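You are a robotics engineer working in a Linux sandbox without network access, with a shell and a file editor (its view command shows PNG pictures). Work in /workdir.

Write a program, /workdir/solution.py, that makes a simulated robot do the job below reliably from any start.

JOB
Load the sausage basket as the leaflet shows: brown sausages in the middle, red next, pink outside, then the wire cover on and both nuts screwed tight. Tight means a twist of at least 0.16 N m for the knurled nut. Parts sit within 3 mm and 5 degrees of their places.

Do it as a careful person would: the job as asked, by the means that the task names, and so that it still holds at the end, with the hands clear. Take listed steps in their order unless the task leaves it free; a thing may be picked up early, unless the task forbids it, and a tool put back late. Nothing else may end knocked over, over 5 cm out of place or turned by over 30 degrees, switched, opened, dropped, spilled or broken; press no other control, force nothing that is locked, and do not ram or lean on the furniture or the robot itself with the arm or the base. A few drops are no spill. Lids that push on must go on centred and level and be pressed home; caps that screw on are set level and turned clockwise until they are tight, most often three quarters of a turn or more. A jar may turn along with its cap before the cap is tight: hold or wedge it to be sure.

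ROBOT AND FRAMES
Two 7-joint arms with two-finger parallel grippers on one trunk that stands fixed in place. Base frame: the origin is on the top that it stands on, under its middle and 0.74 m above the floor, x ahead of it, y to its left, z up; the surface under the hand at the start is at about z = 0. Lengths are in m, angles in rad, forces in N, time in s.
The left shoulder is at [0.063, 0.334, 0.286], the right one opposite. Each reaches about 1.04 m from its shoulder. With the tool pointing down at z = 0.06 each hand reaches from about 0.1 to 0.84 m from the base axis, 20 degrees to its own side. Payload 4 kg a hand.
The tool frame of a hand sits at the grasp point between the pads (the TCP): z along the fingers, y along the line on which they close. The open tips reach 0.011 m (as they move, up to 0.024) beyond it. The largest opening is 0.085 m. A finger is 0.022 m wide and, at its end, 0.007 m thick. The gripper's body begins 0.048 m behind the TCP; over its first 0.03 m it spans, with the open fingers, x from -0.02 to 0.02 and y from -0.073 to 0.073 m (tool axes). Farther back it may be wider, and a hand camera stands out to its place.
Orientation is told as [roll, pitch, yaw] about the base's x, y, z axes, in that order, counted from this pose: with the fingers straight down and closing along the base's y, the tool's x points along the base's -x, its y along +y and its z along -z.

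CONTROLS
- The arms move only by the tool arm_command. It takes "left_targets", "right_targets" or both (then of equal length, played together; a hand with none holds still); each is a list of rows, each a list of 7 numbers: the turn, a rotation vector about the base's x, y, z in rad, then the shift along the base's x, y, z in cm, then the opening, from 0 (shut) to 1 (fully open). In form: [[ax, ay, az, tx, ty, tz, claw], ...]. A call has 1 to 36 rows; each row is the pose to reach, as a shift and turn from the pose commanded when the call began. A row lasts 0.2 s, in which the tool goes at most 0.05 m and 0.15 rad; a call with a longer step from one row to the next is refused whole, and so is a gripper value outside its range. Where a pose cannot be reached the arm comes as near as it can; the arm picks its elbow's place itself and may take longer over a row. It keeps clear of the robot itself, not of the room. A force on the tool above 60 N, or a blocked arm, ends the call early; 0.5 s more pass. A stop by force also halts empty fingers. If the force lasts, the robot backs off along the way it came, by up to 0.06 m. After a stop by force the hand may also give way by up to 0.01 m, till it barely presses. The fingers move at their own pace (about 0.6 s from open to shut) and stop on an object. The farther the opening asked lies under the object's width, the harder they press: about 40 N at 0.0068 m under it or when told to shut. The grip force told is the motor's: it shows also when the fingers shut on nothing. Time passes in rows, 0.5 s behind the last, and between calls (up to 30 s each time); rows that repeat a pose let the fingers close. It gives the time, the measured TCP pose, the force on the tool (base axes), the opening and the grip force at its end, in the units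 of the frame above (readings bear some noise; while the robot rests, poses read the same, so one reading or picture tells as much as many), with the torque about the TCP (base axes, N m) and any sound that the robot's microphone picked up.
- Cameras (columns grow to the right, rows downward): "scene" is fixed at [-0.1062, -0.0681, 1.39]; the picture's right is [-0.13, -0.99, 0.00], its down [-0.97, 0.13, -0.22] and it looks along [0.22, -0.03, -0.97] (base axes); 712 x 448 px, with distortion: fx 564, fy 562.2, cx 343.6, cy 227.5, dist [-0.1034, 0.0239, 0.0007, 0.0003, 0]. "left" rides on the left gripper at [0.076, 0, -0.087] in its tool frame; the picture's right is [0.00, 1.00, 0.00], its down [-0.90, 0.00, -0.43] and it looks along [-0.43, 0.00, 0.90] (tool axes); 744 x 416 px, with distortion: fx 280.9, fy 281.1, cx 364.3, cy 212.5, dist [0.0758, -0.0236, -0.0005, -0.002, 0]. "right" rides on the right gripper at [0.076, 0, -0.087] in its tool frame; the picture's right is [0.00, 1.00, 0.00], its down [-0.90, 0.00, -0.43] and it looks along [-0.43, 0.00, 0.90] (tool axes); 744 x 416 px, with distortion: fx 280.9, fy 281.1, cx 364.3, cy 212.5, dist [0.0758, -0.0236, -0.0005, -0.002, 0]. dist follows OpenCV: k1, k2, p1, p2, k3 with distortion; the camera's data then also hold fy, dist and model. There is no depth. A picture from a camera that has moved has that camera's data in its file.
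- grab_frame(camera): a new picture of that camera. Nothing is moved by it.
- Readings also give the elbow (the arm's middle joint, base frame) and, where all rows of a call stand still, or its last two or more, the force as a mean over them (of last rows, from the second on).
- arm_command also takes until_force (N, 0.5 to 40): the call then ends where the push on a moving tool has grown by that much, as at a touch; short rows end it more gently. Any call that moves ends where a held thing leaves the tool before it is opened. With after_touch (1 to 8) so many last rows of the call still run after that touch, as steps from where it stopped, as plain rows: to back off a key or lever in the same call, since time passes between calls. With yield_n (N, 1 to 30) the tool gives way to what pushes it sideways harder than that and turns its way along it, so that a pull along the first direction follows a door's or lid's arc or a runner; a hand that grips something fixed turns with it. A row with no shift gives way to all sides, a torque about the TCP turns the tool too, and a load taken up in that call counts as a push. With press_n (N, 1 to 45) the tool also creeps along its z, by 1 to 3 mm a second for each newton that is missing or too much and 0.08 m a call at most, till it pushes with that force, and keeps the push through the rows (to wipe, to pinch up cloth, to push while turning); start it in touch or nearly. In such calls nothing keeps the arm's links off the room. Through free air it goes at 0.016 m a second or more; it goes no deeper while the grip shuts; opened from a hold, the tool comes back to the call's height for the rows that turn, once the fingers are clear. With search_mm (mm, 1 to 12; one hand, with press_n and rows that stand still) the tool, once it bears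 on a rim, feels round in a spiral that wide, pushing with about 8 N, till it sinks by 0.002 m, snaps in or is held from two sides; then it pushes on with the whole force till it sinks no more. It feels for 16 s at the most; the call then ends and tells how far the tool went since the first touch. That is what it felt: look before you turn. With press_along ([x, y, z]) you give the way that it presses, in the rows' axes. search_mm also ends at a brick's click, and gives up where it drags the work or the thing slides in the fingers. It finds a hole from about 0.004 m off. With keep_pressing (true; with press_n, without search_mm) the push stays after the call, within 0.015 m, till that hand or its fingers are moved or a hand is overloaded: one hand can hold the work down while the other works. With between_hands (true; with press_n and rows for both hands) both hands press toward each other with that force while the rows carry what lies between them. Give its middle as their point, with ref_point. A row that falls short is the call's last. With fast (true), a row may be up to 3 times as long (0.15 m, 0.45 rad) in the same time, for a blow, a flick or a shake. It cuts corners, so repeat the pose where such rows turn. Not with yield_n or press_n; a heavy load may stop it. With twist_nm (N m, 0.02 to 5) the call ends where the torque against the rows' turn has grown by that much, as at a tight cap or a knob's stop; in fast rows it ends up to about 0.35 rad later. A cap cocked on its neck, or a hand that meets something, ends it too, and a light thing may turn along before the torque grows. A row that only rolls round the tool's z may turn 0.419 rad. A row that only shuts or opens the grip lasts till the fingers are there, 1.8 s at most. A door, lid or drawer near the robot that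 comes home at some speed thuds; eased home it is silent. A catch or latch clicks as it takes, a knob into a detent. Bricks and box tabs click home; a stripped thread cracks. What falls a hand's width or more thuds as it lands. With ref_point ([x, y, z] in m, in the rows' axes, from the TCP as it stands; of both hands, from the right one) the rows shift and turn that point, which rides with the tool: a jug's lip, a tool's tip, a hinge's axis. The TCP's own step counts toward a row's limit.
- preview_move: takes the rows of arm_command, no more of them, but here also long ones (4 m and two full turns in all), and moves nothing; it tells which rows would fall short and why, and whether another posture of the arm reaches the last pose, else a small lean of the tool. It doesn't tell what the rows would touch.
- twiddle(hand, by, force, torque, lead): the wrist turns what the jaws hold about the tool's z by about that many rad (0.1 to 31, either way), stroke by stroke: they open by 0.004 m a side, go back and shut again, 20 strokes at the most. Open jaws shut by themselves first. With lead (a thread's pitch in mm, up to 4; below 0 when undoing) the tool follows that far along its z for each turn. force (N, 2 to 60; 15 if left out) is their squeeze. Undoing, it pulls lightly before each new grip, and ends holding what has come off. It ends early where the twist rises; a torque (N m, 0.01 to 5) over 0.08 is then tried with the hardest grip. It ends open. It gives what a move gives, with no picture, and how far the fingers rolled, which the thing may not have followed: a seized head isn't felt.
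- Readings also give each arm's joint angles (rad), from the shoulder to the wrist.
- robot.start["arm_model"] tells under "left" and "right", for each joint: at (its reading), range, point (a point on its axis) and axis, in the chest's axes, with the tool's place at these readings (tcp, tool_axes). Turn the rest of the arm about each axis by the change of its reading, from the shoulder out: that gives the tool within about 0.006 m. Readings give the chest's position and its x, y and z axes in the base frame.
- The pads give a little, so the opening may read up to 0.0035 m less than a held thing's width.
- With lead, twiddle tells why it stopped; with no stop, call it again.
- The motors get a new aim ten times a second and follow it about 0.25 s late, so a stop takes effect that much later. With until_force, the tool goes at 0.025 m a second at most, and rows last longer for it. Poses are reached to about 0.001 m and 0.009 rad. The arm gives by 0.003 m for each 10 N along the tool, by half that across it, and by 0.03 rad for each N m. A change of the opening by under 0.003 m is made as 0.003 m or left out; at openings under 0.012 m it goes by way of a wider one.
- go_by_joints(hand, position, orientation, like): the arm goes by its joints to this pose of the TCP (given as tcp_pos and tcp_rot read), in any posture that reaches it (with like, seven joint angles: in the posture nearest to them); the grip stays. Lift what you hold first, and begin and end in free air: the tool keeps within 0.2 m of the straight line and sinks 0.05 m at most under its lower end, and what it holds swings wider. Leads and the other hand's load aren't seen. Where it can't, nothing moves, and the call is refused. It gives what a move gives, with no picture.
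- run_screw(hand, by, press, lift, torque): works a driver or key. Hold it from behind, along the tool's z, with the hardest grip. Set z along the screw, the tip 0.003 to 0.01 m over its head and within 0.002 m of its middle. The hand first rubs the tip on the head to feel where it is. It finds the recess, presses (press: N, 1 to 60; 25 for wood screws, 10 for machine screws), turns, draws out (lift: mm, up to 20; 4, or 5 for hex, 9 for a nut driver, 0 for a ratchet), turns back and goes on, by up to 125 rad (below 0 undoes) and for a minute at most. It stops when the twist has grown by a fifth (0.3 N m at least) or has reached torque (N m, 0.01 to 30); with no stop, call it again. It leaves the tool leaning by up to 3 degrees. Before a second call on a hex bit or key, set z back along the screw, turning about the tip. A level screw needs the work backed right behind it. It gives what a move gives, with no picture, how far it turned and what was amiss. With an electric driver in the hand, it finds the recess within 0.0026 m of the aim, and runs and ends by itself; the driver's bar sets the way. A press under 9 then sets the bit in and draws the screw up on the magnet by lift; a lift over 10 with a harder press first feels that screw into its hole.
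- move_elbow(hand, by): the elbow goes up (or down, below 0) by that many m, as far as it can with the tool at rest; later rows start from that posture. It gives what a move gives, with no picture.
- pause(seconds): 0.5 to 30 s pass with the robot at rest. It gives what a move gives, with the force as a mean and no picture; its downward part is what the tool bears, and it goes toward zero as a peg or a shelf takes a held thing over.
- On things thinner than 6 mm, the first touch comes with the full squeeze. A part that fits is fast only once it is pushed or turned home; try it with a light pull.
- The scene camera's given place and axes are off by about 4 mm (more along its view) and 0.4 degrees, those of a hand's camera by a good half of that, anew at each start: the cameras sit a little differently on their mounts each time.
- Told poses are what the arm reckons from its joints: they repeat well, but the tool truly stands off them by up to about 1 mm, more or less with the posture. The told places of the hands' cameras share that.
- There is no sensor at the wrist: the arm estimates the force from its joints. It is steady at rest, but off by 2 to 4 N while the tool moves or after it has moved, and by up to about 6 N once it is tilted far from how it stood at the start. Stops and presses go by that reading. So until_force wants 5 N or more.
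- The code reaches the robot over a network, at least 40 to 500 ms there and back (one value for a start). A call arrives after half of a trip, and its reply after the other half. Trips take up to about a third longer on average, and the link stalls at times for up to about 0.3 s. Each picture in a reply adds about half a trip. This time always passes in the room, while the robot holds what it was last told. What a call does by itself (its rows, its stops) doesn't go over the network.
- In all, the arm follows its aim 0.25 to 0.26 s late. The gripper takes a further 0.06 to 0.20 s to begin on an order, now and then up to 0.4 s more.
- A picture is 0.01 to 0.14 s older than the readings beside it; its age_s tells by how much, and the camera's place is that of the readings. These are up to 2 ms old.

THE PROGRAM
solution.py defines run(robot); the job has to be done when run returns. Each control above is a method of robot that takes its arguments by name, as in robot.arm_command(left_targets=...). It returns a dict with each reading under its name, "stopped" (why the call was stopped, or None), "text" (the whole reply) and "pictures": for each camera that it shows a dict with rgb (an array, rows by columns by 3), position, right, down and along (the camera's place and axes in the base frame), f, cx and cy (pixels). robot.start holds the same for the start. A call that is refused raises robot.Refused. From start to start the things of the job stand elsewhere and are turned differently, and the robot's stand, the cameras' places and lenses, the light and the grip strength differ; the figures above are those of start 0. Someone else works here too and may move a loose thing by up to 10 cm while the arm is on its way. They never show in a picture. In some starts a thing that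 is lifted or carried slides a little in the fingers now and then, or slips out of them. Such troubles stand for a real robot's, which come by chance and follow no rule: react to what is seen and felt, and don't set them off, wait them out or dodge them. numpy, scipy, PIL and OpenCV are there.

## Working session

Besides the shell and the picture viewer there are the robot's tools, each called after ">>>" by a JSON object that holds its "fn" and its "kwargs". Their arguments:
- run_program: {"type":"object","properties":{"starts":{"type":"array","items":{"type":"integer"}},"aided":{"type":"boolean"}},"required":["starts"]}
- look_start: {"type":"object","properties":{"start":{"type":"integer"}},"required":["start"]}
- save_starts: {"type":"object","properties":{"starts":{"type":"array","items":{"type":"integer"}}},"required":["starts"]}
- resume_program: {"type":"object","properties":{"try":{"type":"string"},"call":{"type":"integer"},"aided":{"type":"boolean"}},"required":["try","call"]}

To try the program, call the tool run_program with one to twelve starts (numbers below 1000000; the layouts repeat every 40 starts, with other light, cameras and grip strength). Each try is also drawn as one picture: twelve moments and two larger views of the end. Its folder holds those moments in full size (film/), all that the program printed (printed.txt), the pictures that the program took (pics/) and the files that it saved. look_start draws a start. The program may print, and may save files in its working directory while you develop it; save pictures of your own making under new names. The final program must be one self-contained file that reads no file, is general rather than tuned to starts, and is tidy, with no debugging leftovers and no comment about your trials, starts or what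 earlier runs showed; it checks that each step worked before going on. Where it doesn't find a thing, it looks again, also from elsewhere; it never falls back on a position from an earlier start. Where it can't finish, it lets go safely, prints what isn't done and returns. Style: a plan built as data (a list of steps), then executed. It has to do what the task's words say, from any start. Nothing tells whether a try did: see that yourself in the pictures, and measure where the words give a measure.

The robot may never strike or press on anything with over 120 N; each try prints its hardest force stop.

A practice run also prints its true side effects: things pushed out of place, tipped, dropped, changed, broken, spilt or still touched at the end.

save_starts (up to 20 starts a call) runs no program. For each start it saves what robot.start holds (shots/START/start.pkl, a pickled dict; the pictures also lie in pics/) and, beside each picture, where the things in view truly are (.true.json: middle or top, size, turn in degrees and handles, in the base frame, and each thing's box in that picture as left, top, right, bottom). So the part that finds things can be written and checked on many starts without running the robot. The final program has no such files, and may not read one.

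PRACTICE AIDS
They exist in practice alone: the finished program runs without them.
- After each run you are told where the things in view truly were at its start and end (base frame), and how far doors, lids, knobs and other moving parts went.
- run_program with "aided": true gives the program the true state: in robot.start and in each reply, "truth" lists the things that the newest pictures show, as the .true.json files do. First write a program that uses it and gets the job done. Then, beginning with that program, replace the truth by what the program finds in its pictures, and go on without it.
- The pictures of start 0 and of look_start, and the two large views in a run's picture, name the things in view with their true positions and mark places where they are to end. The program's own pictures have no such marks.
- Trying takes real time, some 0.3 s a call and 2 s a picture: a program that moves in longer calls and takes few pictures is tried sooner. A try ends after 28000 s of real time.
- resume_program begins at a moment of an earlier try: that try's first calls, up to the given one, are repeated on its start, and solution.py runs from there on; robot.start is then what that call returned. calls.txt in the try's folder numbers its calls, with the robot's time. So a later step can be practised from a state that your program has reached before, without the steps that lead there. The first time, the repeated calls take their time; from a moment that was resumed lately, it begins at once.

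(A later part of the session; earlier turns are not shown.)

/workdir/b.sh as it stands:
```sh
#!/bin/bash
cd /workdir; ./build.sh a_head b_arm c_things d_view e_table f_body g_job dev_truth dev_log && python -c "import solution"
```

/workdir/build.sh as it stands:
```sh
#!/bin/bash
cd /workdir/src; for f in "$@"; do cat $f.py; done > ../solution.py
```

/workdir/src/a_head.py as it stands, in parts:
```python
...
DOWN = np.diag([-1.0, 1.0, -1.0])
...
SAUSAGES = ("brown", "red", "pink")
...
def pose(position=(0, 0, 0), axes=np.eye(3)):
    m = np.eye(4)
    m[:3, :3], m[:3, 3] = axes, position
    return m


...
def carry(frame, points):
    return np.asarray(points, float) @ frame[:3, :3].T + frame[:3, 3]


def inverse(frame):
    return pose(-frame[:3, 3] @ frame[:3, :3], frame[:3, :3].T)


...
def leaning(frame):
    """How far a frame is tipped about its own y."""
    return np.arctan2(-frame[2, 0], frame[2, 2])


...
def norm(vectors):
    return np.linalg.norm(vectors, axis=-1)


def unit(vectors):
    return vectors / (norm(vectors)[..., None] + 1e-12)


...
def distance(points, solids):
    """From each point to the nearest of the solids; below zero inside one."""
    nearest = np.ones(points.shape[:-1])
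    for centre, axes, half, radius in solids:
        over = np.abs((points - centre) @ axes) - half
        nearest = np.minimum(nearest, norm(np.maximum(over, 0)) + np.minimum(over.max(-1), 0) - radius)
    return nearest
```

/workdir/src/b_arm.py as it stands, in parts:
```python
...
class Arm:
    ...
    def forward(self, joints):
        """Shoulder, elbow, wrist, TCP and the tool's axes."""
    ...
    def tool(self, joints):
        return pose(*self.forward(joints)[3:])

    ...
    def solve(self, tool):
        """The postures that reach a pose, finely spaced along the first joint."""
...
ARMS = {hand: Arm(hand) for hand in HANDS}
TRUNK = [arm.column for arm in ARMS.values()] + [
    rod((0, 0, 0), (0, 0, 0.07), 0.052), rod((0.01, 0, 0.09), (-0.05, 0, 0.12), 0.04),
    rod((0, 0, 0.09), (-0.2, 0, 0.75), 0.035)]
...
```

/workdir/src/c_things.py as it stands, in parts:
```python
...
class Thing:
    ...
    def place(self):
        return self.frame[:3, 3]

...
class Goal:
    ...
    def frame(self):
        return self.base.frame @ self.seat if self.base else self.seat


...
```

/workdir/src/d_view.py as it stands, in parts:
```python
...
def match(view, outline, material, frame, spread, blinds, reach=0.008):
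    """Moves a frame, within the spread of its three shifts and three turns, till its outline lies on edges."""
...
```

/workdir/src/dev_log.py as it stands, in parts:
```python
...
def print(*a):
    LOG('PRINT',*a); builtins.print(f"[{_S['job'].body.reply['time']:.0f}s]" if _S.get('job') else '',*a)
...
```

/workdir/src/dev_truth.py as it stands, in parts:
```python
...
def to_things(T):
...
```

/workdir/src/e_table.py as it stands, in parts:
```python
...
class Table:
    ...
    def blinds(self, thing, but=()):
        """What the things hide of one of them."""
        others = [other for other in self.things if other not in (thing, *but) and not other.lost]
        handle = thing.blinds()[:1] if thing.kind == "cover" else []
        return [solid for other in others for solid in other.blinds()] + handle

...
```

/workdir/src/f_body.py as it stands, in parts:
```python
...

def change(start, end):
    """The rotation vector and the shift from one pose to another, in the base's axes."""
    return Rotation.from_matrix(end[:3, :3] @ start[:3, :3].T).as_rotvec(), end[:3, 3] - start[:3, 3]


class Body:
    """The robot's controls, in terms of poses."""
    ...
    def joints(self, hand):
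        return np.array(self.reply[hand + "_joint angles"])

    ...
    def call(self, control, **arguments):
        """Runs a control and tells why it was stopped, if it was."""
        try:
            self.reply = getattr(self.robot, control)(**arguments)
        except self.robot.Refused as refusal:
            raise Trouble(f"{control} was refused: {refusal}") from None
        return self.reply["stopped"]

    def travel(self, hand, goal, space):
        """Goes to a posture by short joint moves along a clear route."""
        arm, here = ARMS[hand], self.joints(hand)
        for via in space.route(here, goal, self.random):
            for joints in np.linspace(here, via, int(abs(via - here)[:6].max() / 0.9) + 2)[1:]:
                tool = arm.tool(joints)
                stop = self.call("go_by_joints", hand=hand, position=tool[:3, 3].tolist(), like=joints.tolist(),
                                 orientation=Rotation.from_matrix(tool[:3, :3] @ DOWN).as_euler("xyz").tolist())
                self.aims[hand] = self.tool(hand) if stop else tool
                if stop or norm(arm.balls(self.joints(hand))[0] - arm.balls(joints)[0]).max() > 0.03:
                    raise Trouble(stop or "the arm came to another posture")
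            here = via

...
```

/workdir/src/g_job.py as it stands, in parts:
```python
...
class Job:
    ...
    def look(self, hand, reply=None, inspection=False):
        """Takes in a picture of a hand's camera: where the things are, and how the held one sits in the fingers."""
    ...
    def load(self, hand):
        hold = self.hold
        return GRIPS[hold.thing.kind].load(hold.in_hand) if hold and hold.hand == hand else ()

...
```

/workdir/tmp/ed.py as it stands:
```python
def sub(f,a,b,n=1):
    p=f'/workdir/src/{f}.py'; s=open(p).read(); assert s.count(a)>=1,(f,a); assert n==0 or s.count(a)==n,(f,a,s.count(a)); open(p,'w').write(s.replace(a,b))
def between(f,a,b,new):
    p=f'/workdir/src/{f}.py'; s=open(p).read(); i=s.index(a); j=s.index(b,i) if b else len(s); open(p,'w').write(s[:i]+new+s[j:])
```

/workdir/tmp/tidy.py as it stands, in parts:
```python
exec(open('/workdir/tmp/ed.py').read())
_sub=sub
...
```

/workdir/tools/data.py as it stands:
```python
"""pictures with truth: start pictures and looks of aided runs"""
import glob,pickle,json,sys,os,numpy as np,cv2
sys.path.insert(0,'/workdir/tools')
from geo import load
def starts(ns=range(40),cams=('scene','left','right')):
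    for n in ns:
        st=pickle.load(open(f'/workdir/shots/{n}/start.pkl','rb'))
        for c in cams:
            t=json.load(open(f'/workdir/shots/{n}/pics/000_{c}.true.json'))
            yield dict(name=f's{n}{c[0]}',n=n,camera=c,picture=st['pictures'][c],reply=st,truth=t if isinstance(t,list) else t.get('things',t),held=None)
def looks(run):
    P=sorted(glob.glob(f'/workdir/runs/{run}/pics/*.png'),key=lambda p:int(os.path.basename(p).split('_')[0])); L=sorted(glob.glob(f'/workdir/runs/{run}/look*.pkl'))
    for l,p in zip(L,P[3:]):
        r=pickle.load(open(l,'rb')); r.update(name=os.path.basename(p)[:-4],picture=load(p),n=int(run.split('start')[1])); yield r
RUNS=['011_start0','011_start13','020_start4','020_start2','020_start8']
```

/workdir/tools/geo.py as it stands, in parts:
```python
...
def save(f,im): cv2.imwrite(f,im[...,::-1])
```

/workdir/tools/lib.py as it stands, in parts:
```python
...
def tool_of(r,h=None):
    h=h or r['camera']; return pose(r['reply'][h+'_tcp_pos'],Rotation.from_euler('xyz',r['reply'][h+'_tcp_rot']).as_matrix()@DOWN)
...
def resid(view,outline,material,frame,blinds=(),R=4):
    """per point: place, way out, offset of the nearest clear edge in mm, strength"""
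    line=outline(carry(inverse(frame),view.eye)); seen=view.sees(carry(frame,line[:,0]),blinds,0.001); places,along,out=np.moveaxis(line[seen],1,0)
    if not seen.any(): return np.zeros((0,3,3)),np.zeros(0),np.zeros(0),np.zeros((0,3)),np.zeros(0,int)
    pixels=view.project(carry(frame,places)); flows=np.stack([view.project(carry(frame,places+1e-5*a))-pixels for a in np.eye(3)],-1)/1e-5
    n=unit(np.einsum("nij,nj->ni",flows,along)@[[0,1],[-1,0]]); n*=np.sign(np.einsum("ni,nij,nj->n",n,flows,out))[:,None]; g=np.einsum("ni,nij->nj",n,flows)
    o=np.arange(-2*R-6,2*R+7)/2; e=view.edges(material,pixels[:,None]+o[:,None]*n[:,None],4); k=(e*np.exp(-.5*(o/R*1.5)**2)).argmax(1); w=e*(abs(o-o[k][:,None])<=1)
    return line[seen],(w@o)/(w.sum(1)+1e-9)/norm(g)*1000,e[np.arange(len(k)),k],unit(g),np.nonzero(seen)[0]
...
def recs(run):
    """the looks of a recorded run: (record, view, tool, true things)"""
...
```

```bash
cd /workdir; export OMP_NUM_THREADS=1; python tools/endstate.py runs/037*; python - <<'E'
import pickle,numpy as np
np.set_printoptions(precision=2,suppress=True,linewidth=200)
for run in ('037_start93','037_start115'):
    R=pickle.load(open(f'/workdir/runs/{run}/rec.pkl','rb')); last=R[0][2]
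    for n,k,r in R[1:]:
        if isinstance(r,str): h=k['hand']; print(run,h,np.array(last[h+'_joint angles']),np.array(last[h+'_tcp_pos']),'->',np.array(k['like']),np.array(k['position']))
        elif n!='grab_frame': last=r
    print('end',np.array(last['left_joint angles']),np.array(last['right_joint angles']))
E
grep -B6 -A3 "did not come" runs/037_start80/log.txt | cut -c1-170;  grep -B5 -A4 "no clear way" runs/037_start103/log.txt | cut -c1-170
```

```text
runs/037_start103 OK  9 max 1.5 mm 0 deg
runs/037_start108 OK  9 max 1.7 mm 1 deg
runs/037_start110 OK  9 max 1.6 mm 0 deg
runs/037_start112 OK  9 max 2.0 mm 0 deg
runs/037_start113 OK  9 max 1.7 mm 1 deg
runs/037_start114 OK  9 max 1.2 mm 0 deg
runs/037_start115 OK  9 max 1.4 mm 0 deg
runs/037_start80 OK  9 max 2.6 mm 1 deg pork+[1.1 2.4 0. ]
runs/037_start82 OK  9 max 2.0 mm 0 deg
runs/037_start84 OK  9 max 2.7 mm 1 deg chor-[ 1.  -2.6  0. ]
runs/037_start88 OK  9 max 1.6 mm 0 deg
runs/037_start93 ?? list index out of range
037_start93 right [-0.19  0.28 -0.36  2.3  -0.4   1.18  2.43] [ 0.16 -0.19  0.2 ] -> [ 0.23  0.48  0.36  1.83 -0.18  1.39 -1.83] [ 0.33 -0.31  0.19]
037_start93 right [-0.19  0.28 -0.36  2.3  -0.4   1.18  2.43] [ 0.16 -0.19  0.2 ] -> [ 0.24  0.43  0.4   2.14 -0.09  1.41 -0.81] [ 0.19 -0.33  0.19]
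037_start93 right [-0.19  0.28 -0.36  2.3  -0.4   1.18  2.43] [ 0.16 -0.19  0.2 ] -> [ 0.14  0.51  0.54  1.88 -0.09  1.4  -1.7 ] [ 0.29 -0.41  0.19]
037_start93 right [-0.11  0.27 -0.21  2.36 -0.44  1.23  1.5 ] [ 0.13 -0.19  0.21] -> [ 0.22  0.65  0.46  2.02 -0.22  1.42 -2.05] [ 0.22 -0.32  0.16]
end [-0.48 -0.35  0.01  1.45  0.01  1.7  -0.01] [-0.28 -0.79 -0.25  1.45  0.01  1.85 -0.02]
037_start115 right [-0.13  0.67 -0.23  2.02 -0.14  1.4   1.19] [ 0.21 -0.26  0.17] -> [ 0.07  0.51  0.35  1.83 -0.08  1.55 -2.09] [ 0.28 -0.37  0.21]
037_start115 right [-0.13  0.67 -0.23  2.02 -0.14  1.4   1.19] [ 0.21 -0.26  0.17] -> [ 0.15  0.64  0.21  1.95 -0.21  1.52 -1.56] [ 0.23 -0.28  0.18]
end [-0.47 -0.35  0.01  1.45  0.01  1.7  -0.02] [-0.29 -0.8  -0.25  1.45  0.    1.85 -0.  ]
   stop arm_command stopped in row 8 (right hand): the force on the tool changed by as muc
  lower short 1.9
withdraw []
  look30 r t332 z0.21 miss[] co(-0.5,-0.5,0.5,-0.3°) ba(-0.9,-0.2,-0.3,0.3°)
inspect br[20.  -0.9 26.2]P pi[95.3 -0.6 25.9]P re[58.2 -0.7 26. ]P br[-19.7  -1.7  26.1]P re[-57.2  -1.5  26.3]P
  look31 l t351 z0.14 miss[] co(-0.5,-0.5,0.5,-0.3°) ba(-0.9,-0.2,-0.3,0.3°) pi(-0.4,0.7,-0.2,-0.4°)
PRINT the hand did not come to its pose
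  look32 l t363 z0.24 miss[] ba(-1.7,-0.3,-0.4,0.6°)
inspect br[20.1 -1.1 26.3]P pi[95.1 -1.  26.6]P re[58.2 -1.  26. ]P br[-19.6  -1.9  26.1]P re[-57.1  -1.8  26.3]P
  look33 l t373 z0.13 miss[] pi(-0.2,0.4,-0.2,-0.4°)
  lower short 1.2
withdraw []
  look29 l t380 z0.21 miss[] co(-1.1,0.1,-0.3,-0.0°) ba(-1.9,-1.2,-0.4,0.4°)
inspect br[-18.7  -0.7  27.2]P re[-56.3   0.2  27.2]P br[18.5 -0.2 26. ]P pi[94.9 -1.3 25.3]P re[56.7 -0.8 26.6]P
PRINT relay pink
PRINT no clear way for the arm
  look30 l t390 z0.23 miss[] co(-0.6,0.7,-0.4,-0.1°) ba(-1.1,-0.3,-0.5,0.3°)
inspect br[-18.8  -0.1  27.2]P re[-56.3   0.8  27.3]P br[18.1  0.2 26.1]P pi[94.1 -1.  26.6]P re[56.5 -0.3 26.7]P
PRINT relay pink
  look31 r t420 z0.10 miss[] co(-0.6,0.7,-0.4,-0.1°) ba(-1.1,-0.3,-0.5,0.3°) pi(0.1,-1.3,-0.3,-0.5°)
  look32 r t422 z0.05 miss[] ba(-1.1,-0.3,-0.5,0.3°) pi(0.3,-0.8,-0.2,-0.5°)
  lower short -0.0
take right pink open 0.0227 F 8.0 cost 4.2 pitch 0.72
PRINT set_down pink
PRINT no clear way for the arm
  held a 0.68 s 1.0 [-10.1  -0.2   1. ] -0.3
  look33 r t454 z0.12 miss[] co(-0.6,0.7,-0.4,-0.1°) ba(-0.4,-0.0,-0.5,0.1°) pi*(0.3,-0.8,0.9,-0.5°)
  SLID [7.4 0.6 7.5] tilt 39
  held a 0.75 s 1.0 [-0.   0.1  0.1] 0.0
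```

View /workdir/runs/037_start93/film.png

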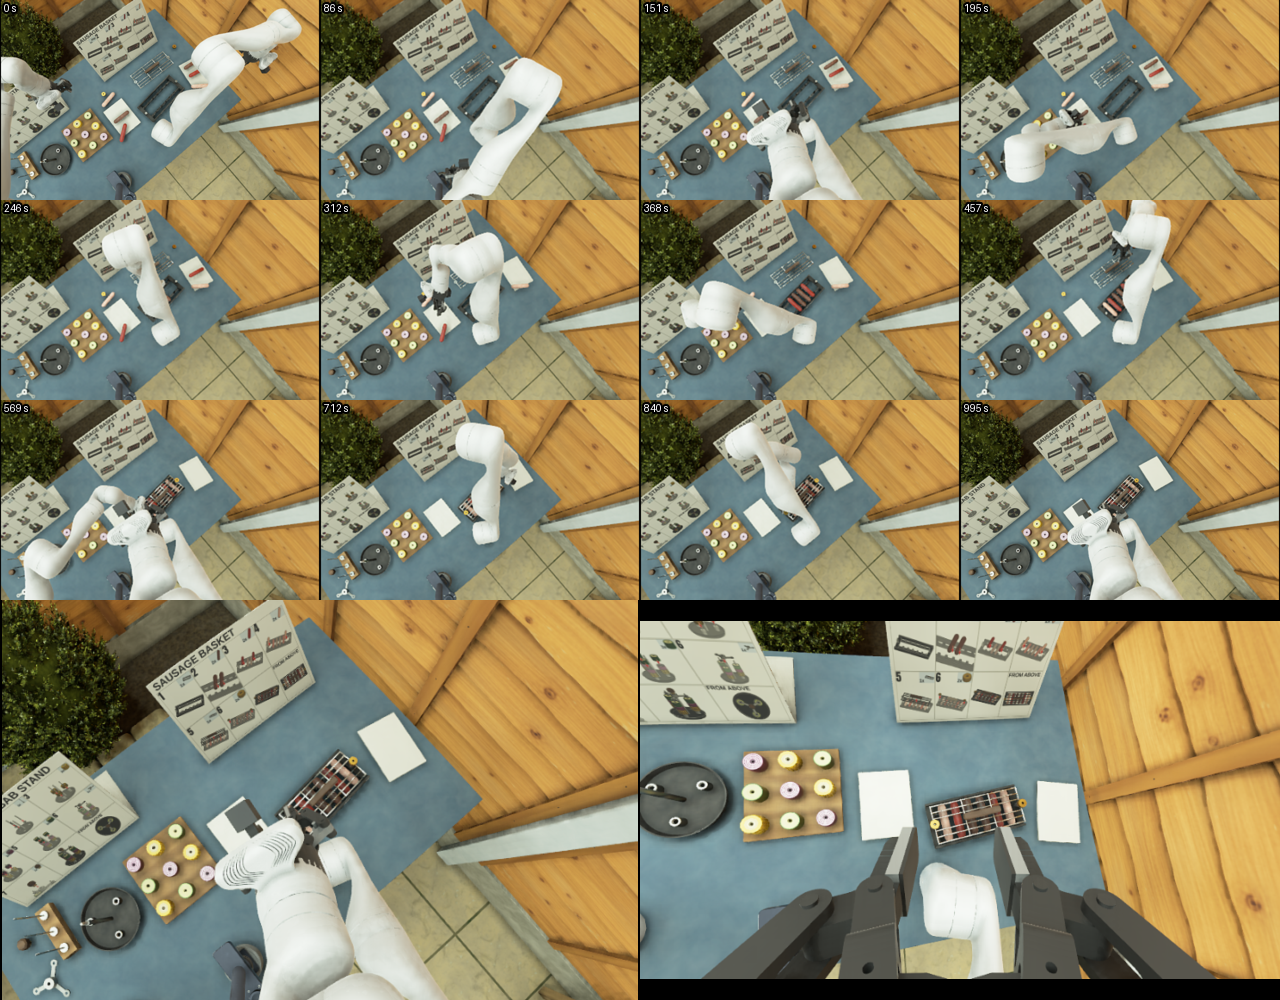

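```bash
cd /workdir; export OMP_NUM_THREADS=1; tail -12 runs/037_start93/log.txt | cut -c1-170; cat > tmp/ref.py <<'E'
exec(open('/workdir/tools/lib.py').read())
import glob
rows=[]
for run in sorted(glob.glob('/workdir/runs/03[1567]_*')):
    R=pickle.load(open(f'{run}/rec.pkl','rb')); last=R[0][2]
    for n,k,r in R[1:]:
        if n=='go_by_joints':
            h=k['hand']; arm=ARMS[h]; a=np.array(last[h+'_joint angles']); b=np.array(k['like']); way=np.linspace(a,b,60)
            sh,el,wr,tcp,ax=arm.forward(way); cam=tcp+ax@np.array((0.08,0,-0.095))
            u=unit(el-sh); t=np.clip(((cam-sh)*u).sum(-1),0,.42); dcam=norm(cam-sh-u*t[:,None]).min()
            dcol=distance(cam,[arm.column]).min(); dtr=distance(cam,TRUNK[2:]).min()
            rows.append((isinstance(r,str),dcam,dcol,dtr,abs(b-a)[6],abs(b-a)[:6].max(),tcp[:,2].min()-min(tcp[0,2],tcp[-1,2]),a[6],b[6]))
            if isinstance(r,str): print(run[-11:],h,np.array(rows[-1][1:]).round(3))
        if not isinstance(r,str) and n!='grab_frame': last=r
A=np.array(rows); ok=A[A[:,0]==0]; print(len(ok)); 
for i,n in enumerate('dcam dcol dtrunk'.split()): print(n,np.sort(ok[:,i+1])[:25].round(3).tolist())
print('rolls',np.sort(ok[:,4])[-20:].round(2), (ok[:,4]>3.14).sum())
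E
python tmp/ref.py
```

```text
withdraw [(6.39, True), (0.08, False)]
  look54 r t770 z0.25 miss[] ba(-0.6,0.1,-0.7,-0.3°)
inspect nu[127.7   0.9  51.1] nu[-127.1    0.7   57.1]
  look55 r t784 z0.15 miss[] ba(0.0,-2.1,-1.0,-0.2°) nu(0.1,0.0,-0.8)
  look56 r t786 z0.10 miss[] ba(0.1,-0.7,-0.6,-0.3°) nu(-0.1,0.1,-0.4)
  lower short 0.2
   stop arm_command stopped in row 3 (right hand): the torque grew by the amount asked; th
   stop arm_command stopped in row 3 (right hand): the torque grew by the amount asked; th
withdraw [(6.39, True), (np.float64(6.41), True)]
  look57 r t983 z0.21 miss[] ba
inspect nu[127.7   0.9  51.1] nu[-128.     0.1   51. ]
PRINT looks 57 cpu 186
031_start25 right [ 0.24  0.2   0.45  3.46  0.78 -0.01  1.64 -1.82]
035_start50 right [ 0.39  0.49  0.48  0.36  0.7   0.   -0.88 -1.24]
035_start50 right [0.21 0.16 0.32 0.18 0.73 0.   0.75 0.93]
036_start66 left [ 0.17  0.13  0.18  1.8   0.46  0.   -2.81 -1.01]
37_start115 right [ 0.22  0.21  0.34  3.28  0.58  0.    1.19 -2.09]
37_start115 right [ 0.22  0.18  0.34  2.75  0.43  0.    1.19 -1.56]
037_start93 right [ 0.2   0.14  0.26  4.26  0.72 -0.    2.43 -1.83]
037_start93 right [ 0.2   0.14  0.26  3.23  0.76 -0.01  2.43 -0.81]
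037_start93 right [ 0.2   0.14  0.26  4.12  0.9  -0.01  2.43 -1.7 ]
037_start93 right [ 0.18  0.15  0.27  3.55  0.67  0.    1.5  -2.05]
2928
dcam [0.131, 0.131, 0.131, 0.132, 0.144, 0.145, 0.146, 0.147, 0.147, 0.147, 0.147, 0.148, 0.148, 0.149, 0.15, 0.15, 0.151, 0.151, 0.152, 0.153, 0.154, 0.154, 0.155, 0.155, 0.156]
dcol [0.079, 0.08, 0.084, 0.084, 0.086, 0.087, 0.088, 0.089, 0.092, 0.093, 0.093, 0.094, 0.099, 0.1, 0.105, 0.105, 0.105, 0.105, 0.105, 0.106, 0.106, 0.106, 0.107, 0.108, 0.108]
dtrunk [0.067, 0.068, 0.071, 0.072, 0.087, 0.092, 0.096, 0.099, 0.1, 0.1, 0.101, 0.11, 0.114, 0.126, 0.126, 0.127, 0.128, 0.131, 0.132, 0.132, 0.138, 0.14, 0.14, 0.141, 0.141]
rolls [3.68 3.84 3.97 4.01 4.08 4.09 4.15 4.18 4.22 4.27 4.29 4.33 4.33 4.51 4.65 4.66 4.66 4.88 4.96 5.14] 35
```

```bash
cd /workdir; grep -n -i -B2 "refus" runs/037_start93/calls.txt | head -12 | cut -c1-200; awk '$0~/ 32[0-9]\.[0-9]/' runs/037_start93/calls.txt | cut -c1-160 | head; head -3 runs/037_start93/calls.txt | cut -c1-200
cat > src/exp10.py <<'E'

def run(robot):
    body=Body(robot); arm=ARMS['right']; a=body.joints('right'); b=np.array([0.23,0.48,0.36,1.83,-0.18,1.39,-1.83]); print(a)
    def go(j):
        t=arm.tool(j)
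        try: body.call("go_by_joints",hand='right',position=t[:3,3].tolist(),like=j.tolist(),orientation=Rotation.from_matrix(t[:3,:3]@DOWN).as_euler('xyz').tolist()); print('ok',body.joints('right').round(2)); return True
        except Trouble as e: print('refused',j.round(2)); return False
    if not go(b):
        for j in np.linspace(a,b,9)[1:]: go(j)
E
./build.sh a_head b_arm c_things d_view e_table f_body g_job exp10
```

```text
101 321.9 s arm_command
102 323.0 s arm_command
103 324.5 s arm_command
104 326.1 s arm_command
105 328.4 s go_by_joints
1 34.2 s go_by_joints
2 38.5 s go_by_joints
3 41.9 s go_by_joints
```

>>> {"fn": "resume_program", "kwargs": {"try": "037_start93", "call": 104, "aided": true}}

```text
start 93: the program ran to its end; ended at 346 s after 9 calls; force stops 0; side effects: sb chorizo0 is still touched; picture: runs/038_start93/film.png
truly, at the start (base frame, m): sausage basket middle [0.223, -0.462, 0.026], turned -82.0 degrees; pork sausage middle [0.412, -0.218, 0.012], turned -168.0 degrees; chorizo sausage middle [0.204, -0.169, 0.02], turned 38.0 degrees; beef sausage middle [0.28, -0.215, 0.02], turned 0.0 degrees; beef sausage middle [0.267, -0.735, 0.02], turned -5.0 degrees; chorizo sausage middle [0.208, -0.725, 0.02], turned -10.0 degrees; pork sausage middle [0.131, -0.683, 0.02], turned 145.0 degrees; wire cover middle [0.397, -0.535, 0.022], turned -90.0 degrees; knurled nut middle [0.457, -0.216, 0.008], turned 69.0 degrees; knurled nut middle [0.424, -0.737, 0.008], turned 34.0 degrees; courgette slice middle [0.406, -0.072, 0.022], turned -130.0 degrees; corn wheel middle [0.406, 0.003, 0.023], turned -170.0 degrees; meat board middle [0.208, -0.725, 0.004], turned -100.0 degrees; corn wheel middle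 [0.33, -0.072, 0.023], turned 110.0 degrees; onion slice middle [0.33, 0.003, 0.02], turned 70.0 degrees; onion slice middle [0.406, 0.078, 0.02], turned 150.0 degrees
truly, at the end (base frame, m): sausage basket middle [0.223, -0.462, 0.026], turned -82.0 degrees; pork sausage middle [0.412, -0.218, 0.012], turned -168.0 degrees; chorizo sausage middle [0.326, -0.313, 0.169], turned 150.0 degrees; beef sausage middle [0.225, -0.48, 0.026], turned -82.0 degrees; beef sausage middle [0.221, -0.443, 0.026], turned -82.0 degrees; chorizo sausage middle [0.232, -0.518, 0.026], turned -83.0 degrees; pork sausage middle [0.131, -0.683, 0.02], turned 145.0 degrees; wire cover middle [0.397, -0.535, 0.022], turned -90.0 degrees; knurled nut middle [0.457, -0.216, 0.008], turned 69.0 degrees; knurled nut middle [0.424, -0.737, 0.008], turned 34.0 degrees; meat board middle [0.28, -0.215, 0.004], turned -90.0 degrees; corn wheel middle [0.33, -0.072, 0.023], turned 110.0 degrees; courgette slice middle [0.406, -0.072, 0.022], turned -130.0 degrees; onion slice middle [0.254, -0.072, 0.02], turned -10.0 degrees; leaflet middle [0.615, -0.473, 0.133], turned -89.0 degrees; onion slice middle [0.33, 0.003, 0.02], turned 70.0 degrees
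[-0.583  0.688 -0.522  2.232 -0.305  0.892  2.576]
refused [ 0.23  0.48  0.36  1.83 -0.18  1.39 -1.83]
ok [-0.48  0.66 -0.42  2.18 -0.28  0.95  2.02]
ok [-0.39  0.64 -0.31  2.13 -0.27  1.01  1.47]
ok [-0.27  0.61 -0.19  2.08 -0.26  1.08  0.93]
ok [-0.18  0.58 -0.07  2.03 -0.25  1.14  0.38]
ok [-0.07  0.56  0.03  1.98 -0.22  1.21 -0.18]
ok [ 0.04  0.53  0.17  1.93 -0.22  1.27 -0.71]
ok [ 0.14  0.51  0.26  1.88 -0.2   1.33 -1.27]
ok [ 0.25  0.48  0.39  1.83 -0.19  1.39 -1.81]
```

```bash
cd /workdir; export OMP_NUM_THREADS=1; python - <<'E'
exec(open('/workdir/tmp/ed.py').read())
sub('f_body','int(abs(via - here)[:6].max() / 0.9) + 2)','int(max(abs(via - here) / STRIDES)) + 2)')
sub('f_body','def change(start, end):','''STRIDES = (0.9,) * 6 + (1.4,)       # how far each joint turns in one joint move


def change(start, end):''')
E
./b.sh; cat tmp/calls.py | head -20; python tmp/calls.py 037_start80 31 32 | cut -c1-200 | head -12; grep -E "inspect|take|PRINT|LOSE" runs/037_start112/log.txt | cut -c1-170;  grep -E "inspect|take|PRINT|LOSE" runs/037_start114/log.txt | cut -c1-170
```

```text
import pickle,sys,numpy as np
np.set_printoptions(precision=4,suppress=True,linewidth=220)
R=pickle.load(open(f'/workdir/runs/{sys.argv[1]}/rec.pkl','rb')); a,b=int(sys.argv[2]),int(sys.argv[3]); n=0
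for i,(name,k,rep) in enumerate(R[1:],1):
    if name=='grab_frame': n+=1
    if not a<=n<b: continue
    if isinstance(rep,str): print(i,name,'REFUSED',rep[:150]); continue
    if name=='grab_frame': print(i,'look',n); continue
    h=k.get('hand') or ('left' if 'left_targets' in k else 'right' if 'right_targets' in k else h)
    rows=k.get(h+'_targets'); s=f"{len(rows)}x{np.array(rows[-1])}" if rows else ''
    print(i,name[:7],h[0],s,{x:y for x,y in k.items() if x in('until_force','twist_nm')} or '',f"t{rep['time']:.1f}",np.array(rep[h+'_tcp_pos']),'F',np.array(rep[h+'_ft_force']).round(0),'o',rep[h+'_opening'],'STOP '+rep['stopped'][-60:] if rep['stopped'] else '')
137 look 31
138 arm_com l 5x[-0.0002  0.     -0.0073 -1.194  -1.0306 -7.3313  0.4   ]  t353.6 [ 0.1739 -0.3435  0.0785] F [1. 0. 1.] o 0.0344 
139 arm_com l 2x[ 0.0015 -0.0004 -0.0042 -0.1856 -0.1205 -1.3039  0.4   ]  t354.6 [ 0.1742 -0.3434  0.0784] F [1. 0. 1.] o 0.0344 
140 arm_com l 2x[ 0.0015 -0.0004 -0.0042 -0.2156 -0.1305 -1.2939  0.4   ]  t355.6 [ 0.1742 -0.3434  0.0784] F [1. 0. 1.] o 0.0344 
141 arm_com l 3x[0.  0.  0.  0.  0.  2.5 0.4]  t357.1 [ 0.1742 -0.3431  0.104 ] F [-2.  0.  1.] o 0.0344 
142 arm_com l 2x[0.     0.     0.     0.3448 0.3156 2.16   0.4   ]  t358.3 [ 0.1776 -0.3395  0.1248] F [-1. -0. -2.] o 0.0344 
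143 go_by_j l   t363.1 [ 0.2434 -0.0765  0.2381] F [ 0. -2.  2.] o 0.0344 
inspect
take left brown open 0.0224 F 5.4 cost 0.1 pitch 0.15
inspect br[18.5 -0.4 25.7]P
take right brown open 0.0221 F 5.8 cost 0.1 pitch -0.0
inspect br[18.9 -0.1 25.7]P br[-20.1  -2.2  25.2]
inspect br[19.3 -1.  25.8]P br[-19.7  -3.1  25.3]
inspect br[19.4 -0.7 25.8]P br[-19.6  -2.7  25.3]
take left brown open 0.0221 F 6.7 cost 0.1 pitch -0.0
inspect br[18.2 -1.2 25.9]P br[-18.5  -0.2  25.8]P
take left red open 0.0227 F 7.5 cost 0.3 pitch 0.3
inspect br[18.2 -0.1 26. ]P br[-18.5   0.7  25.8]P re[56.3 -0.1 26. ]P
take right red open 0.0235 F 10.2 cost 0.3 pitch 0.56
inspect br[18.  -0.7 26. ]P br[-20.2  -0.3  25.9]P re[-57.4  -2.7  27.2] re[56.1 -0.8 26. ]P
inspect br[18.  -0.8 26.1]P br[-20.2  -0.5  25.9]P re[-57.4  -2.9  27.2] re[56.  -1.  26.1]P
inspect br[18.1 -1.2 26.2]P br[-20.   -1.   27.2]P re[-57.3  -3.5  27.3] re[56.3 -1.3 26.2]P
take right red open 0.0227 F 8.4 cost 0.0 pitch -0.0
inspect br[18.4 -0.7 26.3]P br[-17.9  -0.6  27.3]P re[-56.9  -2.2  26.1] re[56.5 -0.8 26.3]P
inspect br[18.3 -0.5 26.3]P br[-17.9  -0.4  27.4]P re[-57.2  -2.   26.1] re[56.3 -0.5 26.3]P
inspect br[18.3  0.4 26.3]P br[-18.    0.6  27.4]P re[-57.3  -1.2  26.2]P re[56.3  0.2 26.3]P
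  LOSE pink [252.8 166.7  20.1]
PRINT the pink is not where it was
inspect br[18.   0.  26.4]P br[-18.3   0.5  27.4]P re[-57.6  -1.5  26.2]P re[56.  -0.  26.4]P
take right pink open 0.0227 F 6.7 cost 0.1 pitch -0.0
inspect br[18.2 -0.8 26.4]P br[-18.   -0.8  27.4]P re[-57.2  -2.5  26.3]P re[56.3 -0.9 26.4]P pi[-94.2  -1.4  27.1]
inspect br[18.4 -1.  26.5]P br[-18.   -1.1  27.4]P re[-57.1  -2.8  26.3]P re[56.4 -1.2 26.5]P pi[-94.   -1.8  27.1]
inspect br[18.2 -0.4 26.5]P br[-18.   -0.4  27.4]P re[-57.   -2.2  26.9]P re[56.3 -0.6 26.5]P pi[-93.9  -1.2  27.2]P
take left pink open 0.0227 F 6.2 cost 1.2 pitch -0.0
inspect br[18.3 -0.3 26.6]P br[-17.8  -0.2  27.5]P re[-56.9  -2.1  26.9]P re[56.8 -0.4 26.6]P pi[94.4 -0.5 26. ]P pi[-94.   -0.9  27.2]P
take left cover open 0.0179 F 25.3 cost 0.0 pitch -0.0
inspect co[ 1.2 -0.3 39.5]P
take left nut open 0.0249 F 26.1 cost 0.1 pitch 0.15
inspect nu[-127.9   -0.1   57.5]
take left nut open 0.0249 F 25.3 cost 0.1 pitch 0.15
inspect nu[126.5   0.4  57.5] nu[-127.9   -0.1   57.5]
inspect nu[126.4  -0.5  51.2] nu[-126.6   -0.7   57.5]
inspect nu[127.    0.   51.2] nu[-129.8    1.    53.4]
PRINT looks 77 cpu 113
inspect
take right brown open 0.0221 F 7.0 cost 0.1 pitch 0.15
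inspect br[-18.1   0.7  26. ]P
take left brown open 0.0221 F 6.6 cost 0.1 pitch 0.15
inspect br[-19.7   1.1  26.1]P br[19.2  0.9 26.6]P
take right red open 0.0228 F 9.6 cost 0.1 pitch -0.0
inspect re[-57.   -1.3  25.3] br[-18.9   0.8  26.1]P br[19.2  0.9 26.7]P
inspect re[-57.   -0.9  25.3]P br[-18.6   1.5  26.1]P br[19.6  1.7 26.7]P
  LOSE red [191.6 230.5  17. ]
PRINT the red is not where it was
inspect re[-56.7  -1.1  25.4]P br[-18.2   1.2  26.2]P br[19.7  1.4 26.7]P
take right red open 0.0235 F 11.8 cost 0.6 pitch 0.43
inspect re[-56.7  -1.6  25.5]P br[-18.5   0.6  26.2]P br[18.9  0.7 26.7]P re[56.1 -0.6 25.9]P
take right pink open 0.0221 F 6.1 cost 0.1 pitch -0.0
inspect re[-57.2  -1.   25.5]P br[-18.6   1.5  26.3]P br[18.9  1.5 26.7]P pi[-94.9   0.2  25.4]P re[55.8  0.6 27.1]P
take left pink open 0.0228 F 7.0 cost 1.0 pitch -0.0
inspect re[-57.4  -1.5  25.6]P br[-18.5   1.   26.3]P br[19.   1.1 26.7]P pi[93.8 -0.6 27.4] pi[-94.5  -0.2  26.9]P re[56.1  0.1 27.1]P
inspect re[-57.4  -1.3  25.7]P br[-18.6   1.1  26.4]P br[19.   1.3 26.8]P pi[93.8 -0.5 27.4]P pi[-94.7   0.   26.9]P re[56.   0.1 27.2]P
take left cover open 0.018 F 34.9 cost 0.0 pitch -0.0
inspect co[ 0.8 -0.2 40.4]P
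take left nut open 0.0248 F 34.6 cost 0.2 pitch -0.0
inspect nu[-127.7    0.3   58. ]
take left nut open 0.0245 F 34.3 cost 0.2 pitch 0.3
inspect nu[-127.7    0.3   58. ] nu[126.9  -0.3  57.9]
inspect nu[-127.     0.1   51.8] nu[126.9  -0.3  57.9]
inspect nu[-127.2    0.4   51.8] nu[126.4   0.8  51.7]
PRINT looks 72 cpu 134
```

```bash
cd /workdir; export OMP_NUM_THREADS=1; cat > tmp/split.py <<'E'
exec(open('/workdir/tools/lib.py').read())
import glob,re
rows=[]
for run in sorted(glob.glob('/workdir/runs/03[567]_*')):
    R=pickle.load(open(f'{run}/rec.pkl','rb')); looks={}; n=0; last=R[0][2]; rel={}
    for nm,k,r in R[1:]:
        if isinstance(r,str): continue
        if nm=='grab_frame': n+=1; looks[n]=(k['camera'],last,r.get('truth',[]))
        else:
            h=looks[n][0] if n else 'left'
            if n and h!='scene' and n not in rel and r[h+'_opening']>0.027: rel[n]=last
            last=r
    L=open(f'{run}/log.txt').read().split('\n')
    for i,l in enumerate(L):
        m=re.match(r'\s+look(\d+) (.) .* z0\.0\d.*',l); s=re.search(r'(br|re|pi)\*\(([^)]*)\)',l); b=re.search(r'ba\(([^)]*)\)',l)
        if not(m and s and b): continue
        nxt=[x for x in L[i+1:i+6] if not x.startswith('   stop')]
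        if not nxt[1].startswith('withdraw'): continue
        n=int(m[1]); h,rep,tr=looks[n]; T0=to_things(tr)[0]; T1=to_things(looks[n+1][2])[0]
        try: B0=[t for t in T0 if t.kind=='basket'][0]; B1=[t for t in T1 if t.kind=='basket'][0]
        except IndexError: continue
        tool=tool_of(dict(reply=rep),h); S0=min(T0,key=lambda t:norm(t.place-tool[:3,3]) if t.kind in SAUSAGES else 9); S1=min(T1,key=lambda t:norm(t.place-S0.place) if t.kind in SAUSAGES else 9)
        if not 0.02<S1.place[2]<0.03 or n not in rel: continue
        ax=B0.frame[:3,1]*np.sign(B0.frame[:3,1]@tool[:3,0])   # toward the camera
        es=np.array([float(x) for x in s[2].split(',')[:3]]); eb=np.array([float(x) for x in b[1].split(',')[:3]]); tr_=tool_of(dict(reply=rel[n]),h)
        final=(S1.place-B1.place)@ax*1000; mv=(S1.place-S0.place-(tr_[:3,3]-tool[:3,3]))@ax*1000
        rows.append((final,es@ax,eb@ax,es[2],eb[2],mv,np.degrees(leaning(tool@pose(axes=DOWN))),'br re pi'.split().index(s[1]),float(nxt[0].split()[-1]),hash(run+h)%1000))
A=np.array(rows); np.save('/workdir/tmp/split.npy',A); print(len(A))
names='final es eb esz ebz slip pitch kind short'.split()
for i,n in enumerate(names): print(n,'mean %.2f sd %.2f corr %.2f'%(A[:,i].mean(),A[:,i].std(),np.corrcoef(A[:,0],A[:,i])[0,1]))
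res=A[:,0]+A[:,1]-A[:,2]; print('exec mean %.2f sd %.2f'%(res.mean(),res.std()),'rel sd',(A[:,1]-A[:,2]).std().round(2),'corr es,eb',np.corrcoef(A[:,1],A[:,2])[0,1].round(2),'res,slip',np.corrcoef(res,A[:,5])[0,1].round(2))
for k in range(3): q=A[:,7]==k; print(k,A[q].mean(0)[:6],A[q].std(0)[:6])
for lo,hi in((-90,-3),(-3,3),(3,20),(20,90)): q=(A[:,6]>lo)&(A[:,6]<=hi); print(lo,q.sum(),A[q].mean(0)[:6],A[q].std(0)[:6],res[q].mean().round(2))
g=[A[A[:,9]==u,0] for u in set(A[:,9])]; print('within',np.sqrt(sum(((x-x.mean())**2).sum() for x in g)/sum(len(x)-1 for x in g)))
print(A[abs(A[:,0])>2.1][:,:9].round(1))
E
python tmp/split.py
```

```text
181
final mean -0.58 sd 0.90 corr 1.00
es mean 0.45 sd 0.62 corr -0.07
eb mean -0.24 sd 0.79 corr 0.60
esz mean -0.11 sd 0.73 corr -0.01
ebz mean -0.34 sd 0.42 corr 0.04
slip mean 0.06 sd 0.48 corr 0.37
pitch mean 14.52 sd 12.28 corr 0.57
kind mean 0.96 sd 0.82 corr 0.17
short mean 1.82 sd 0.64 corr -0.00
exec mean 0.11 sd 0.61 rel sd 0.7 corr es,eb 0.53 res,slip 0.55
0 [-0.77  0.62 -0.24 -0.4  -0.4   0.08] [0.69 0.57 0.71 0.79 0.36 0.59]
1 [-0.54  0.29 -0.34  0.14 -0.25  0.09] [1.11 0.66 0.89 0.67 0.4  0.41]
2 [-0.4   0.41 -0.15 -0.03 -0.36  0.01] [0.83 0.58 0.75 0.58 0.48 0.39]
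-90 4 [-1.36  0.13 -1.07 -0.35 -0.57  0.03] [0.9  0.55 0.35 0.54 0.16 0.48] -0.17
-3 41 [-1.1   0.29 -0.85 -0.04 -0.42  0.08] [0.84 0.5  0.73 0.52 0.49 0.49] 0.03
3 81 [-0.75  0.58 -0.25 -0.13 -0.39  0.04] [0.58 0.55 0.61 0.79 0.37 0.5 ] 0.08
20 55 [ 0.11  0.39  0.27 -0.11 -0.2   0.08] [0.9  0.75 0.71 0.77 0.4  0.44] 0.24
within 0.9128106117228045
[[-2.1  0.2 -2.  -1.3 -1.  -0.5 -0.1  1.   1.7]
 [-2.7 -0.2 -2.5 -1.  -0.7 -0.7 -0.3  0.   1.5]
 [-2.3 -0.3 -1.5  1.2 -0.3 -1.4  8.7  0.   2.6]
 [-2.4  0.6 -1.  -0.  -0.1 -0.2 -0.1  2.   1.4]
 [-2.3 -0.  -1.9 -0.   0.1 -0.2  0.1  0.   1.1]
 [ 3.  -2.7 -0.2  0.8 -0.7  0.7 34.2  1.   3.2]
 [-2.4  0.  -0.7  0.1 -0.6 -0.6 -0.   2.   2.3]
 [-2.9  0.9 -0.6  0.4 -0.7 -0.3 -6.7  1.   3.1]]
```

```bash
cd /workdir; export OMP_NUM_THREADS=1; cat > tmp/edges.py <<'E'
exec(open('/workdir/tools/lib.py').read())
import glob
out=[]
for run in sorted(os.path.basename(p) for p in glob.glob('/workdir/runs/03[567]_*'))[int(sys.argv[1])::2]:
    for r in recs(run):
        things=to_things(r['truth'])[0]; B=[t for t in things if t.kind=='basket']
        if not B or any(t.kind=='cover' and t.place[2]>0.02 for t in things): continue
        t=B[0]; T=tool_of(r)
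        if norm(T[:3,3]-t.place)>0.33: continue
        v=r['view'](); bl=r['bl']+[s for u in things if u is not t for s in u.blinds()]
        line,off,st,g,idx=resid(v,basket_outline,'dark',t.frame,bl,R=5)
        if len(line)<60: continue
        eye=carry(inverse(t.frame),v.eye)
        for key in {tuple(np.round(p[1:]*1000,1)) for p,a in zip(line[:,0],line[:,1]) if abs(a[0])>0.9}:
            k=(abs(line[:,0,1:]*1000-key).max(1)<0.1)&(abs(line[:,1,0])>0.9)
            q=k&(st>0.3)
            if q.sum()>=6: s=np.sign(key[0]); out.append((abs(key[0]),key[1],np.median(off[q]),g[q,1].mean()*s,g[q,2].mean(),q.sum(),k.sum(),eye[1]*s,eye[2],off[q].std()))
pickle.dump(out,open(f'tmp/edges{sys.argv[1]}.pkl','wb'))
E
(python tmp/edges.py 0 & python tmp/edges.py 1; wait) 2>&1 | tail -5; cat > tmp/edges2.py <<'E'
import pickle,numpy as np
A=np.array(pickle.load(open('tmp/edges0.pkl','rb'))+pickle.load(open('tmp/edges1.pkl','rb')))
for key in sorted({tuple(a[:2]) for a in A}):
    k=(A[:,0]==key[0])&(A[:,1]==key[1]); B=A[k]
    if len(B)<20: continue
    ang=np.degrees(np.arctan2(B[:,7]-key[0]/1000,B[:,8]))
    s=''
    for lo in range(-60,50,10):
        for nm,m in (('n',B[:,8]<0.2),('f',B[:,8]>=0.2)):
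            q=(ang>=lo)&(ang<lo+10)&m
            if q.sum()>8: s+=f' {lo+5}{nm}:{np.median(B[q,2]):+.1f}({(B[q,5]/B[q,6]).mean():.1f})'
    print([float(x) for x in key],len(B),'gy %.1f'%B[:,3].mean(),s)
E
python tmp/edges2.py
```

```text
[28.0, 4.0] 475 gy -1.0  -15f:-1.0(1.0) -5n:-0.6(1.0) -5f:-0.6(1.0)
[28.0, 13.5] 51 gy -1.0  5f:-0.2(1.0)
[38.0, 4.0] 331 gy 1.0  5n:-0.0(1.0) 5f:-0.8(0.9) 15f:-0.4(0.9)
[38.0, 13.5] 74 gy 1.0  -5f:-0.4(0.9)
[57.0, 4.0] 1031 gy -1.0  -35n:-0.1(0.9) -35f:-0.1(0.9) -25n:+0.0(0.9) -25f:+0.0(1.0) -15n:+0.1(1.0) -15f:+0.6(1.0) -5n:+0.6(1.0) -5f:+0.9(1.0)
[57.0, 22.0] 394 gy -1.0  5n:+1.0(1.0) 5f:+1.0(1.0) 15n:+0.9(1.0) 15f:+1.2(1.0) 25n:+1.5(1.0) 25f:+1.3(1.0) 35n:+1.2(0.9)
[63.0, 4.0] 340 gy 1.0  5n:-0.2(1.0) 5f:-0.4(1.0) 15n:-0.3(1.0) 15f:-0.5(1.0) 25n:-0.8(1.0) 25f:-0.6(1.0) 35n:-0.8(1.0)
[63.0, 22.0] 1351 gy 0.9  -45n:+0.5(1.0) -45f:+0.6(1.0) -35n:+0.2(1.0) -35f:+0.2(1.0) -25n:-0.1(1.0) -25f:+0.3(1.0) -15n:+0.2(1.0) -15f:+0.1(1.0) -5n:+0.3(1.0) -5f:-0.2(1.0)
```

```bash
cd /workdir; export OMP_NUM_THREADS=1; cat > tmp/edges.py <<'E'
exec(open('/workdir/tools/lib.py').read())
import glob
out=[]; ends=[]
for run in sorted(os.path.basename(p) for p in glob.glob('/workdir/runs/03[567]_*'))[int(sys.argv[1])::2]:
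    for r in recs(run):
        things=to_things(r['truth'])[0]; B=[t for t in things if t.kind=='basket']
        if not B or any(t.kind=='cover' and t.place[2]>0.02 for t in things): continue
        t=B[0]; T=tool_of(r)
        if norm(T[:3,3]-t.place)>0.33: continue
        v=r['view'](); bl=r['bl']+[s for u in things if u is not t for s in u.blinds()]
        line,off,st,g,idx=resid(v,basket_outline,'dark',t.frame,bl,R=5)
        if len(line)>=60:
          for al in (0,1):
            c=[1-al,2]; on=abs(line[:,1,al])>0.9
            for key in {tuple(np.round(p[c]*1000,1)) for p in line[on,0]}:
                k=(abs(line[:,0][:,c]*1000-key).max(1)<0.1)&on; q=k&(st>0.3)
                if q.sum()>=6: s=np.sign(key[0]); out.append((al,abs(key[0]),key[1],np.median(off[q]),g[q,1-al].mean()*s,g[q,2].mean(),q.sum()/k.sum(),v.eye[2]))
        for u in things:
            if u.kind in SAUSAGES and u.tilt<3 and (u.place[2]>0.024) and norm(u.place-v.eye)<0.35:
                bl=r['bl']+[s for w in things if w is not u for s in w.blinds()]
                line,off,st,g,idx=resid(v,sausage_outline,u.kind,u.frame,bl,R=6)
                if not len(line): continue
                eye=carry(inverse(u.frame),v.eye); row=[SAUSAGES.index(u.kind),u.place[2]>0.04,abs(eye[0]),eye[2]]
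                for q in (line[:,2,0]*np.sign(eye[0])>0.6,line[:,2,0]*np.sign(eye[0])<-0.6,abs(line[:,2,0])<0.05):
                    q=q&(st>0.3); row.append(np.median(off[q]) if q.sum()>=3 else np.nan)
                ends.append(row)
pickle.dump((out,ends),open(f'tmp/edges{sys.argv[1]}.pkl','wb'))
E
(python tmp/edges.py 0 & python tmp/edges.py 1; wait) 2>&1 | tail -5; cat > tmp/edges2.py <<'E'
import pickle,numpy as np,warnings; warnings.simplefilter('ignore')
a,b=(pickle.load(open(f'tmp/edges{i}.pkl','rb')) for i in (0,1)); A=np.array(a[0]+b[0]); E=np.array(a[1]+b[1],float)
for key in sorted({tuple(x[:3]) for x in A}):
    B=A[(A[:,:3]==key).all(1)]
    if len(B)<25: continue
    w=np.ones(len(B))
    for _ in range(5):
        M=B[:,4:6]*w[:,None]; p=np.linalg.solve(M.T@B[:,4:6]+np.diag([0.1,1]),M.T@B[:,3]); e=B[:,3]-B[:,4:6]@p; w=1/(1+(e/1.2)**2)
    print([float(x) for x in key],len(B),'d',p.round(2),'gz %.2f+-%.2f'%(B[:,5].mean(),B[:,5].std()),'mean off %.2f'%np.median(B[:,3]),'found %.2f'%B[:,6].mean())
for held in (1,0):
  for k in range(3):
    q=(E[:,0]==k)&(E[:,1]==held); print('held',held,k,q.sum(),'near,far,side',np.nanmedian(E[q,4:],0).round(2),np.isfinite(E[q,4:]).mean(0).round(2),'eye',E[q,2:4].mean(0).round(3))
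E
python tmp/edges2.py
```

```text
[0.0, 28.0, 4.0] 475 d [0.6  0.82] gz -0.10+-0.06 mean off -0.66 found 0.97
[0.0, 28.0, 13.5] 51 d [0.26 0.04] gz 0.02+-0.02 mean off -0.28 found 0.98
[0.0, 38.0, 4.0] 331 d [-0.46  0.71] gz -0.09+-0.06 mean off -0.44 found 0.95
[0.0, 38.0, 13.5] 74 d [-0.41  0.09] gz 0.03+-0.01 mean off -0.38 found 0.94
[0.0, 57.0, 4.0] 1031 d [-0.93  1.58] gz -0.25+-0.15 mean off 0.44 found 0.97
[0.0, 57.0, 22.0] 394 d [-0.93  0.84] gz 0.18+-0.17 mean off 1.05 found 0.98
[0.0, 63.0, 4.0] 340 d [-0.27  0.81] gz -0.17+-0.16 mean off -0.46 found 0.98
[0.0, 63.0, 22.0] 1351 d [-0.1   0.68] gz 0.33+-0.20 mean off 0.12 found 1.00
[1.0, 117.0, 4.0] 1207 d [-0.75  0.89] gz -0.40+-0.18 mean off 0.32 found 0.79
[1.0, 117.0, 12.5] 95 d [-0.66  0.05] gz 0.45+-0.23 mean off 0.57 found 0.87
[1.0, 137.0, 4.0] 95 d [-0.44  0.23] gz -0.44+-0.18 mean off -0.47 found 0.89
[1.0, 137.0, 12.5] 1423 d [-0.21  0.13] gz 0.46+-0.17 mean off -0.11 found 1.00
[1.0, 137.0, 22.0] 819 d [-0.39  1.15] gz 0.47+-0.17 mean off 0.21 found 1.00
held 1 0 118 near,far,side [ 0.4  -0.02 -0.2 ] [1.   0.63 1.  ] eye [0.049 0.118]
held 1 1 95 near,far,side [0.57 0.14 0.46] [0.92 0.63 1.  ] eye [0.042 0.119]
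held 1 2 88 near,far,side [0.37 0.19 0.14] [0.98 0.44 1.  ] eye [0.039 0.118]
held 0 0 1066 near,far,side [0.51 0.41 0.53] [0.95 0.74 0.99] eye [0.06  0.222]
held 0 1 589 near,far,side [0.53 0.35 0.52] [0.91 0.79 0.98] eye [0.065 0.222]
held 0 2 249 near,far,side [0.81 0.3  0.82] [0.78 0.81 0.88] eye [0.094 0.22 ]
```

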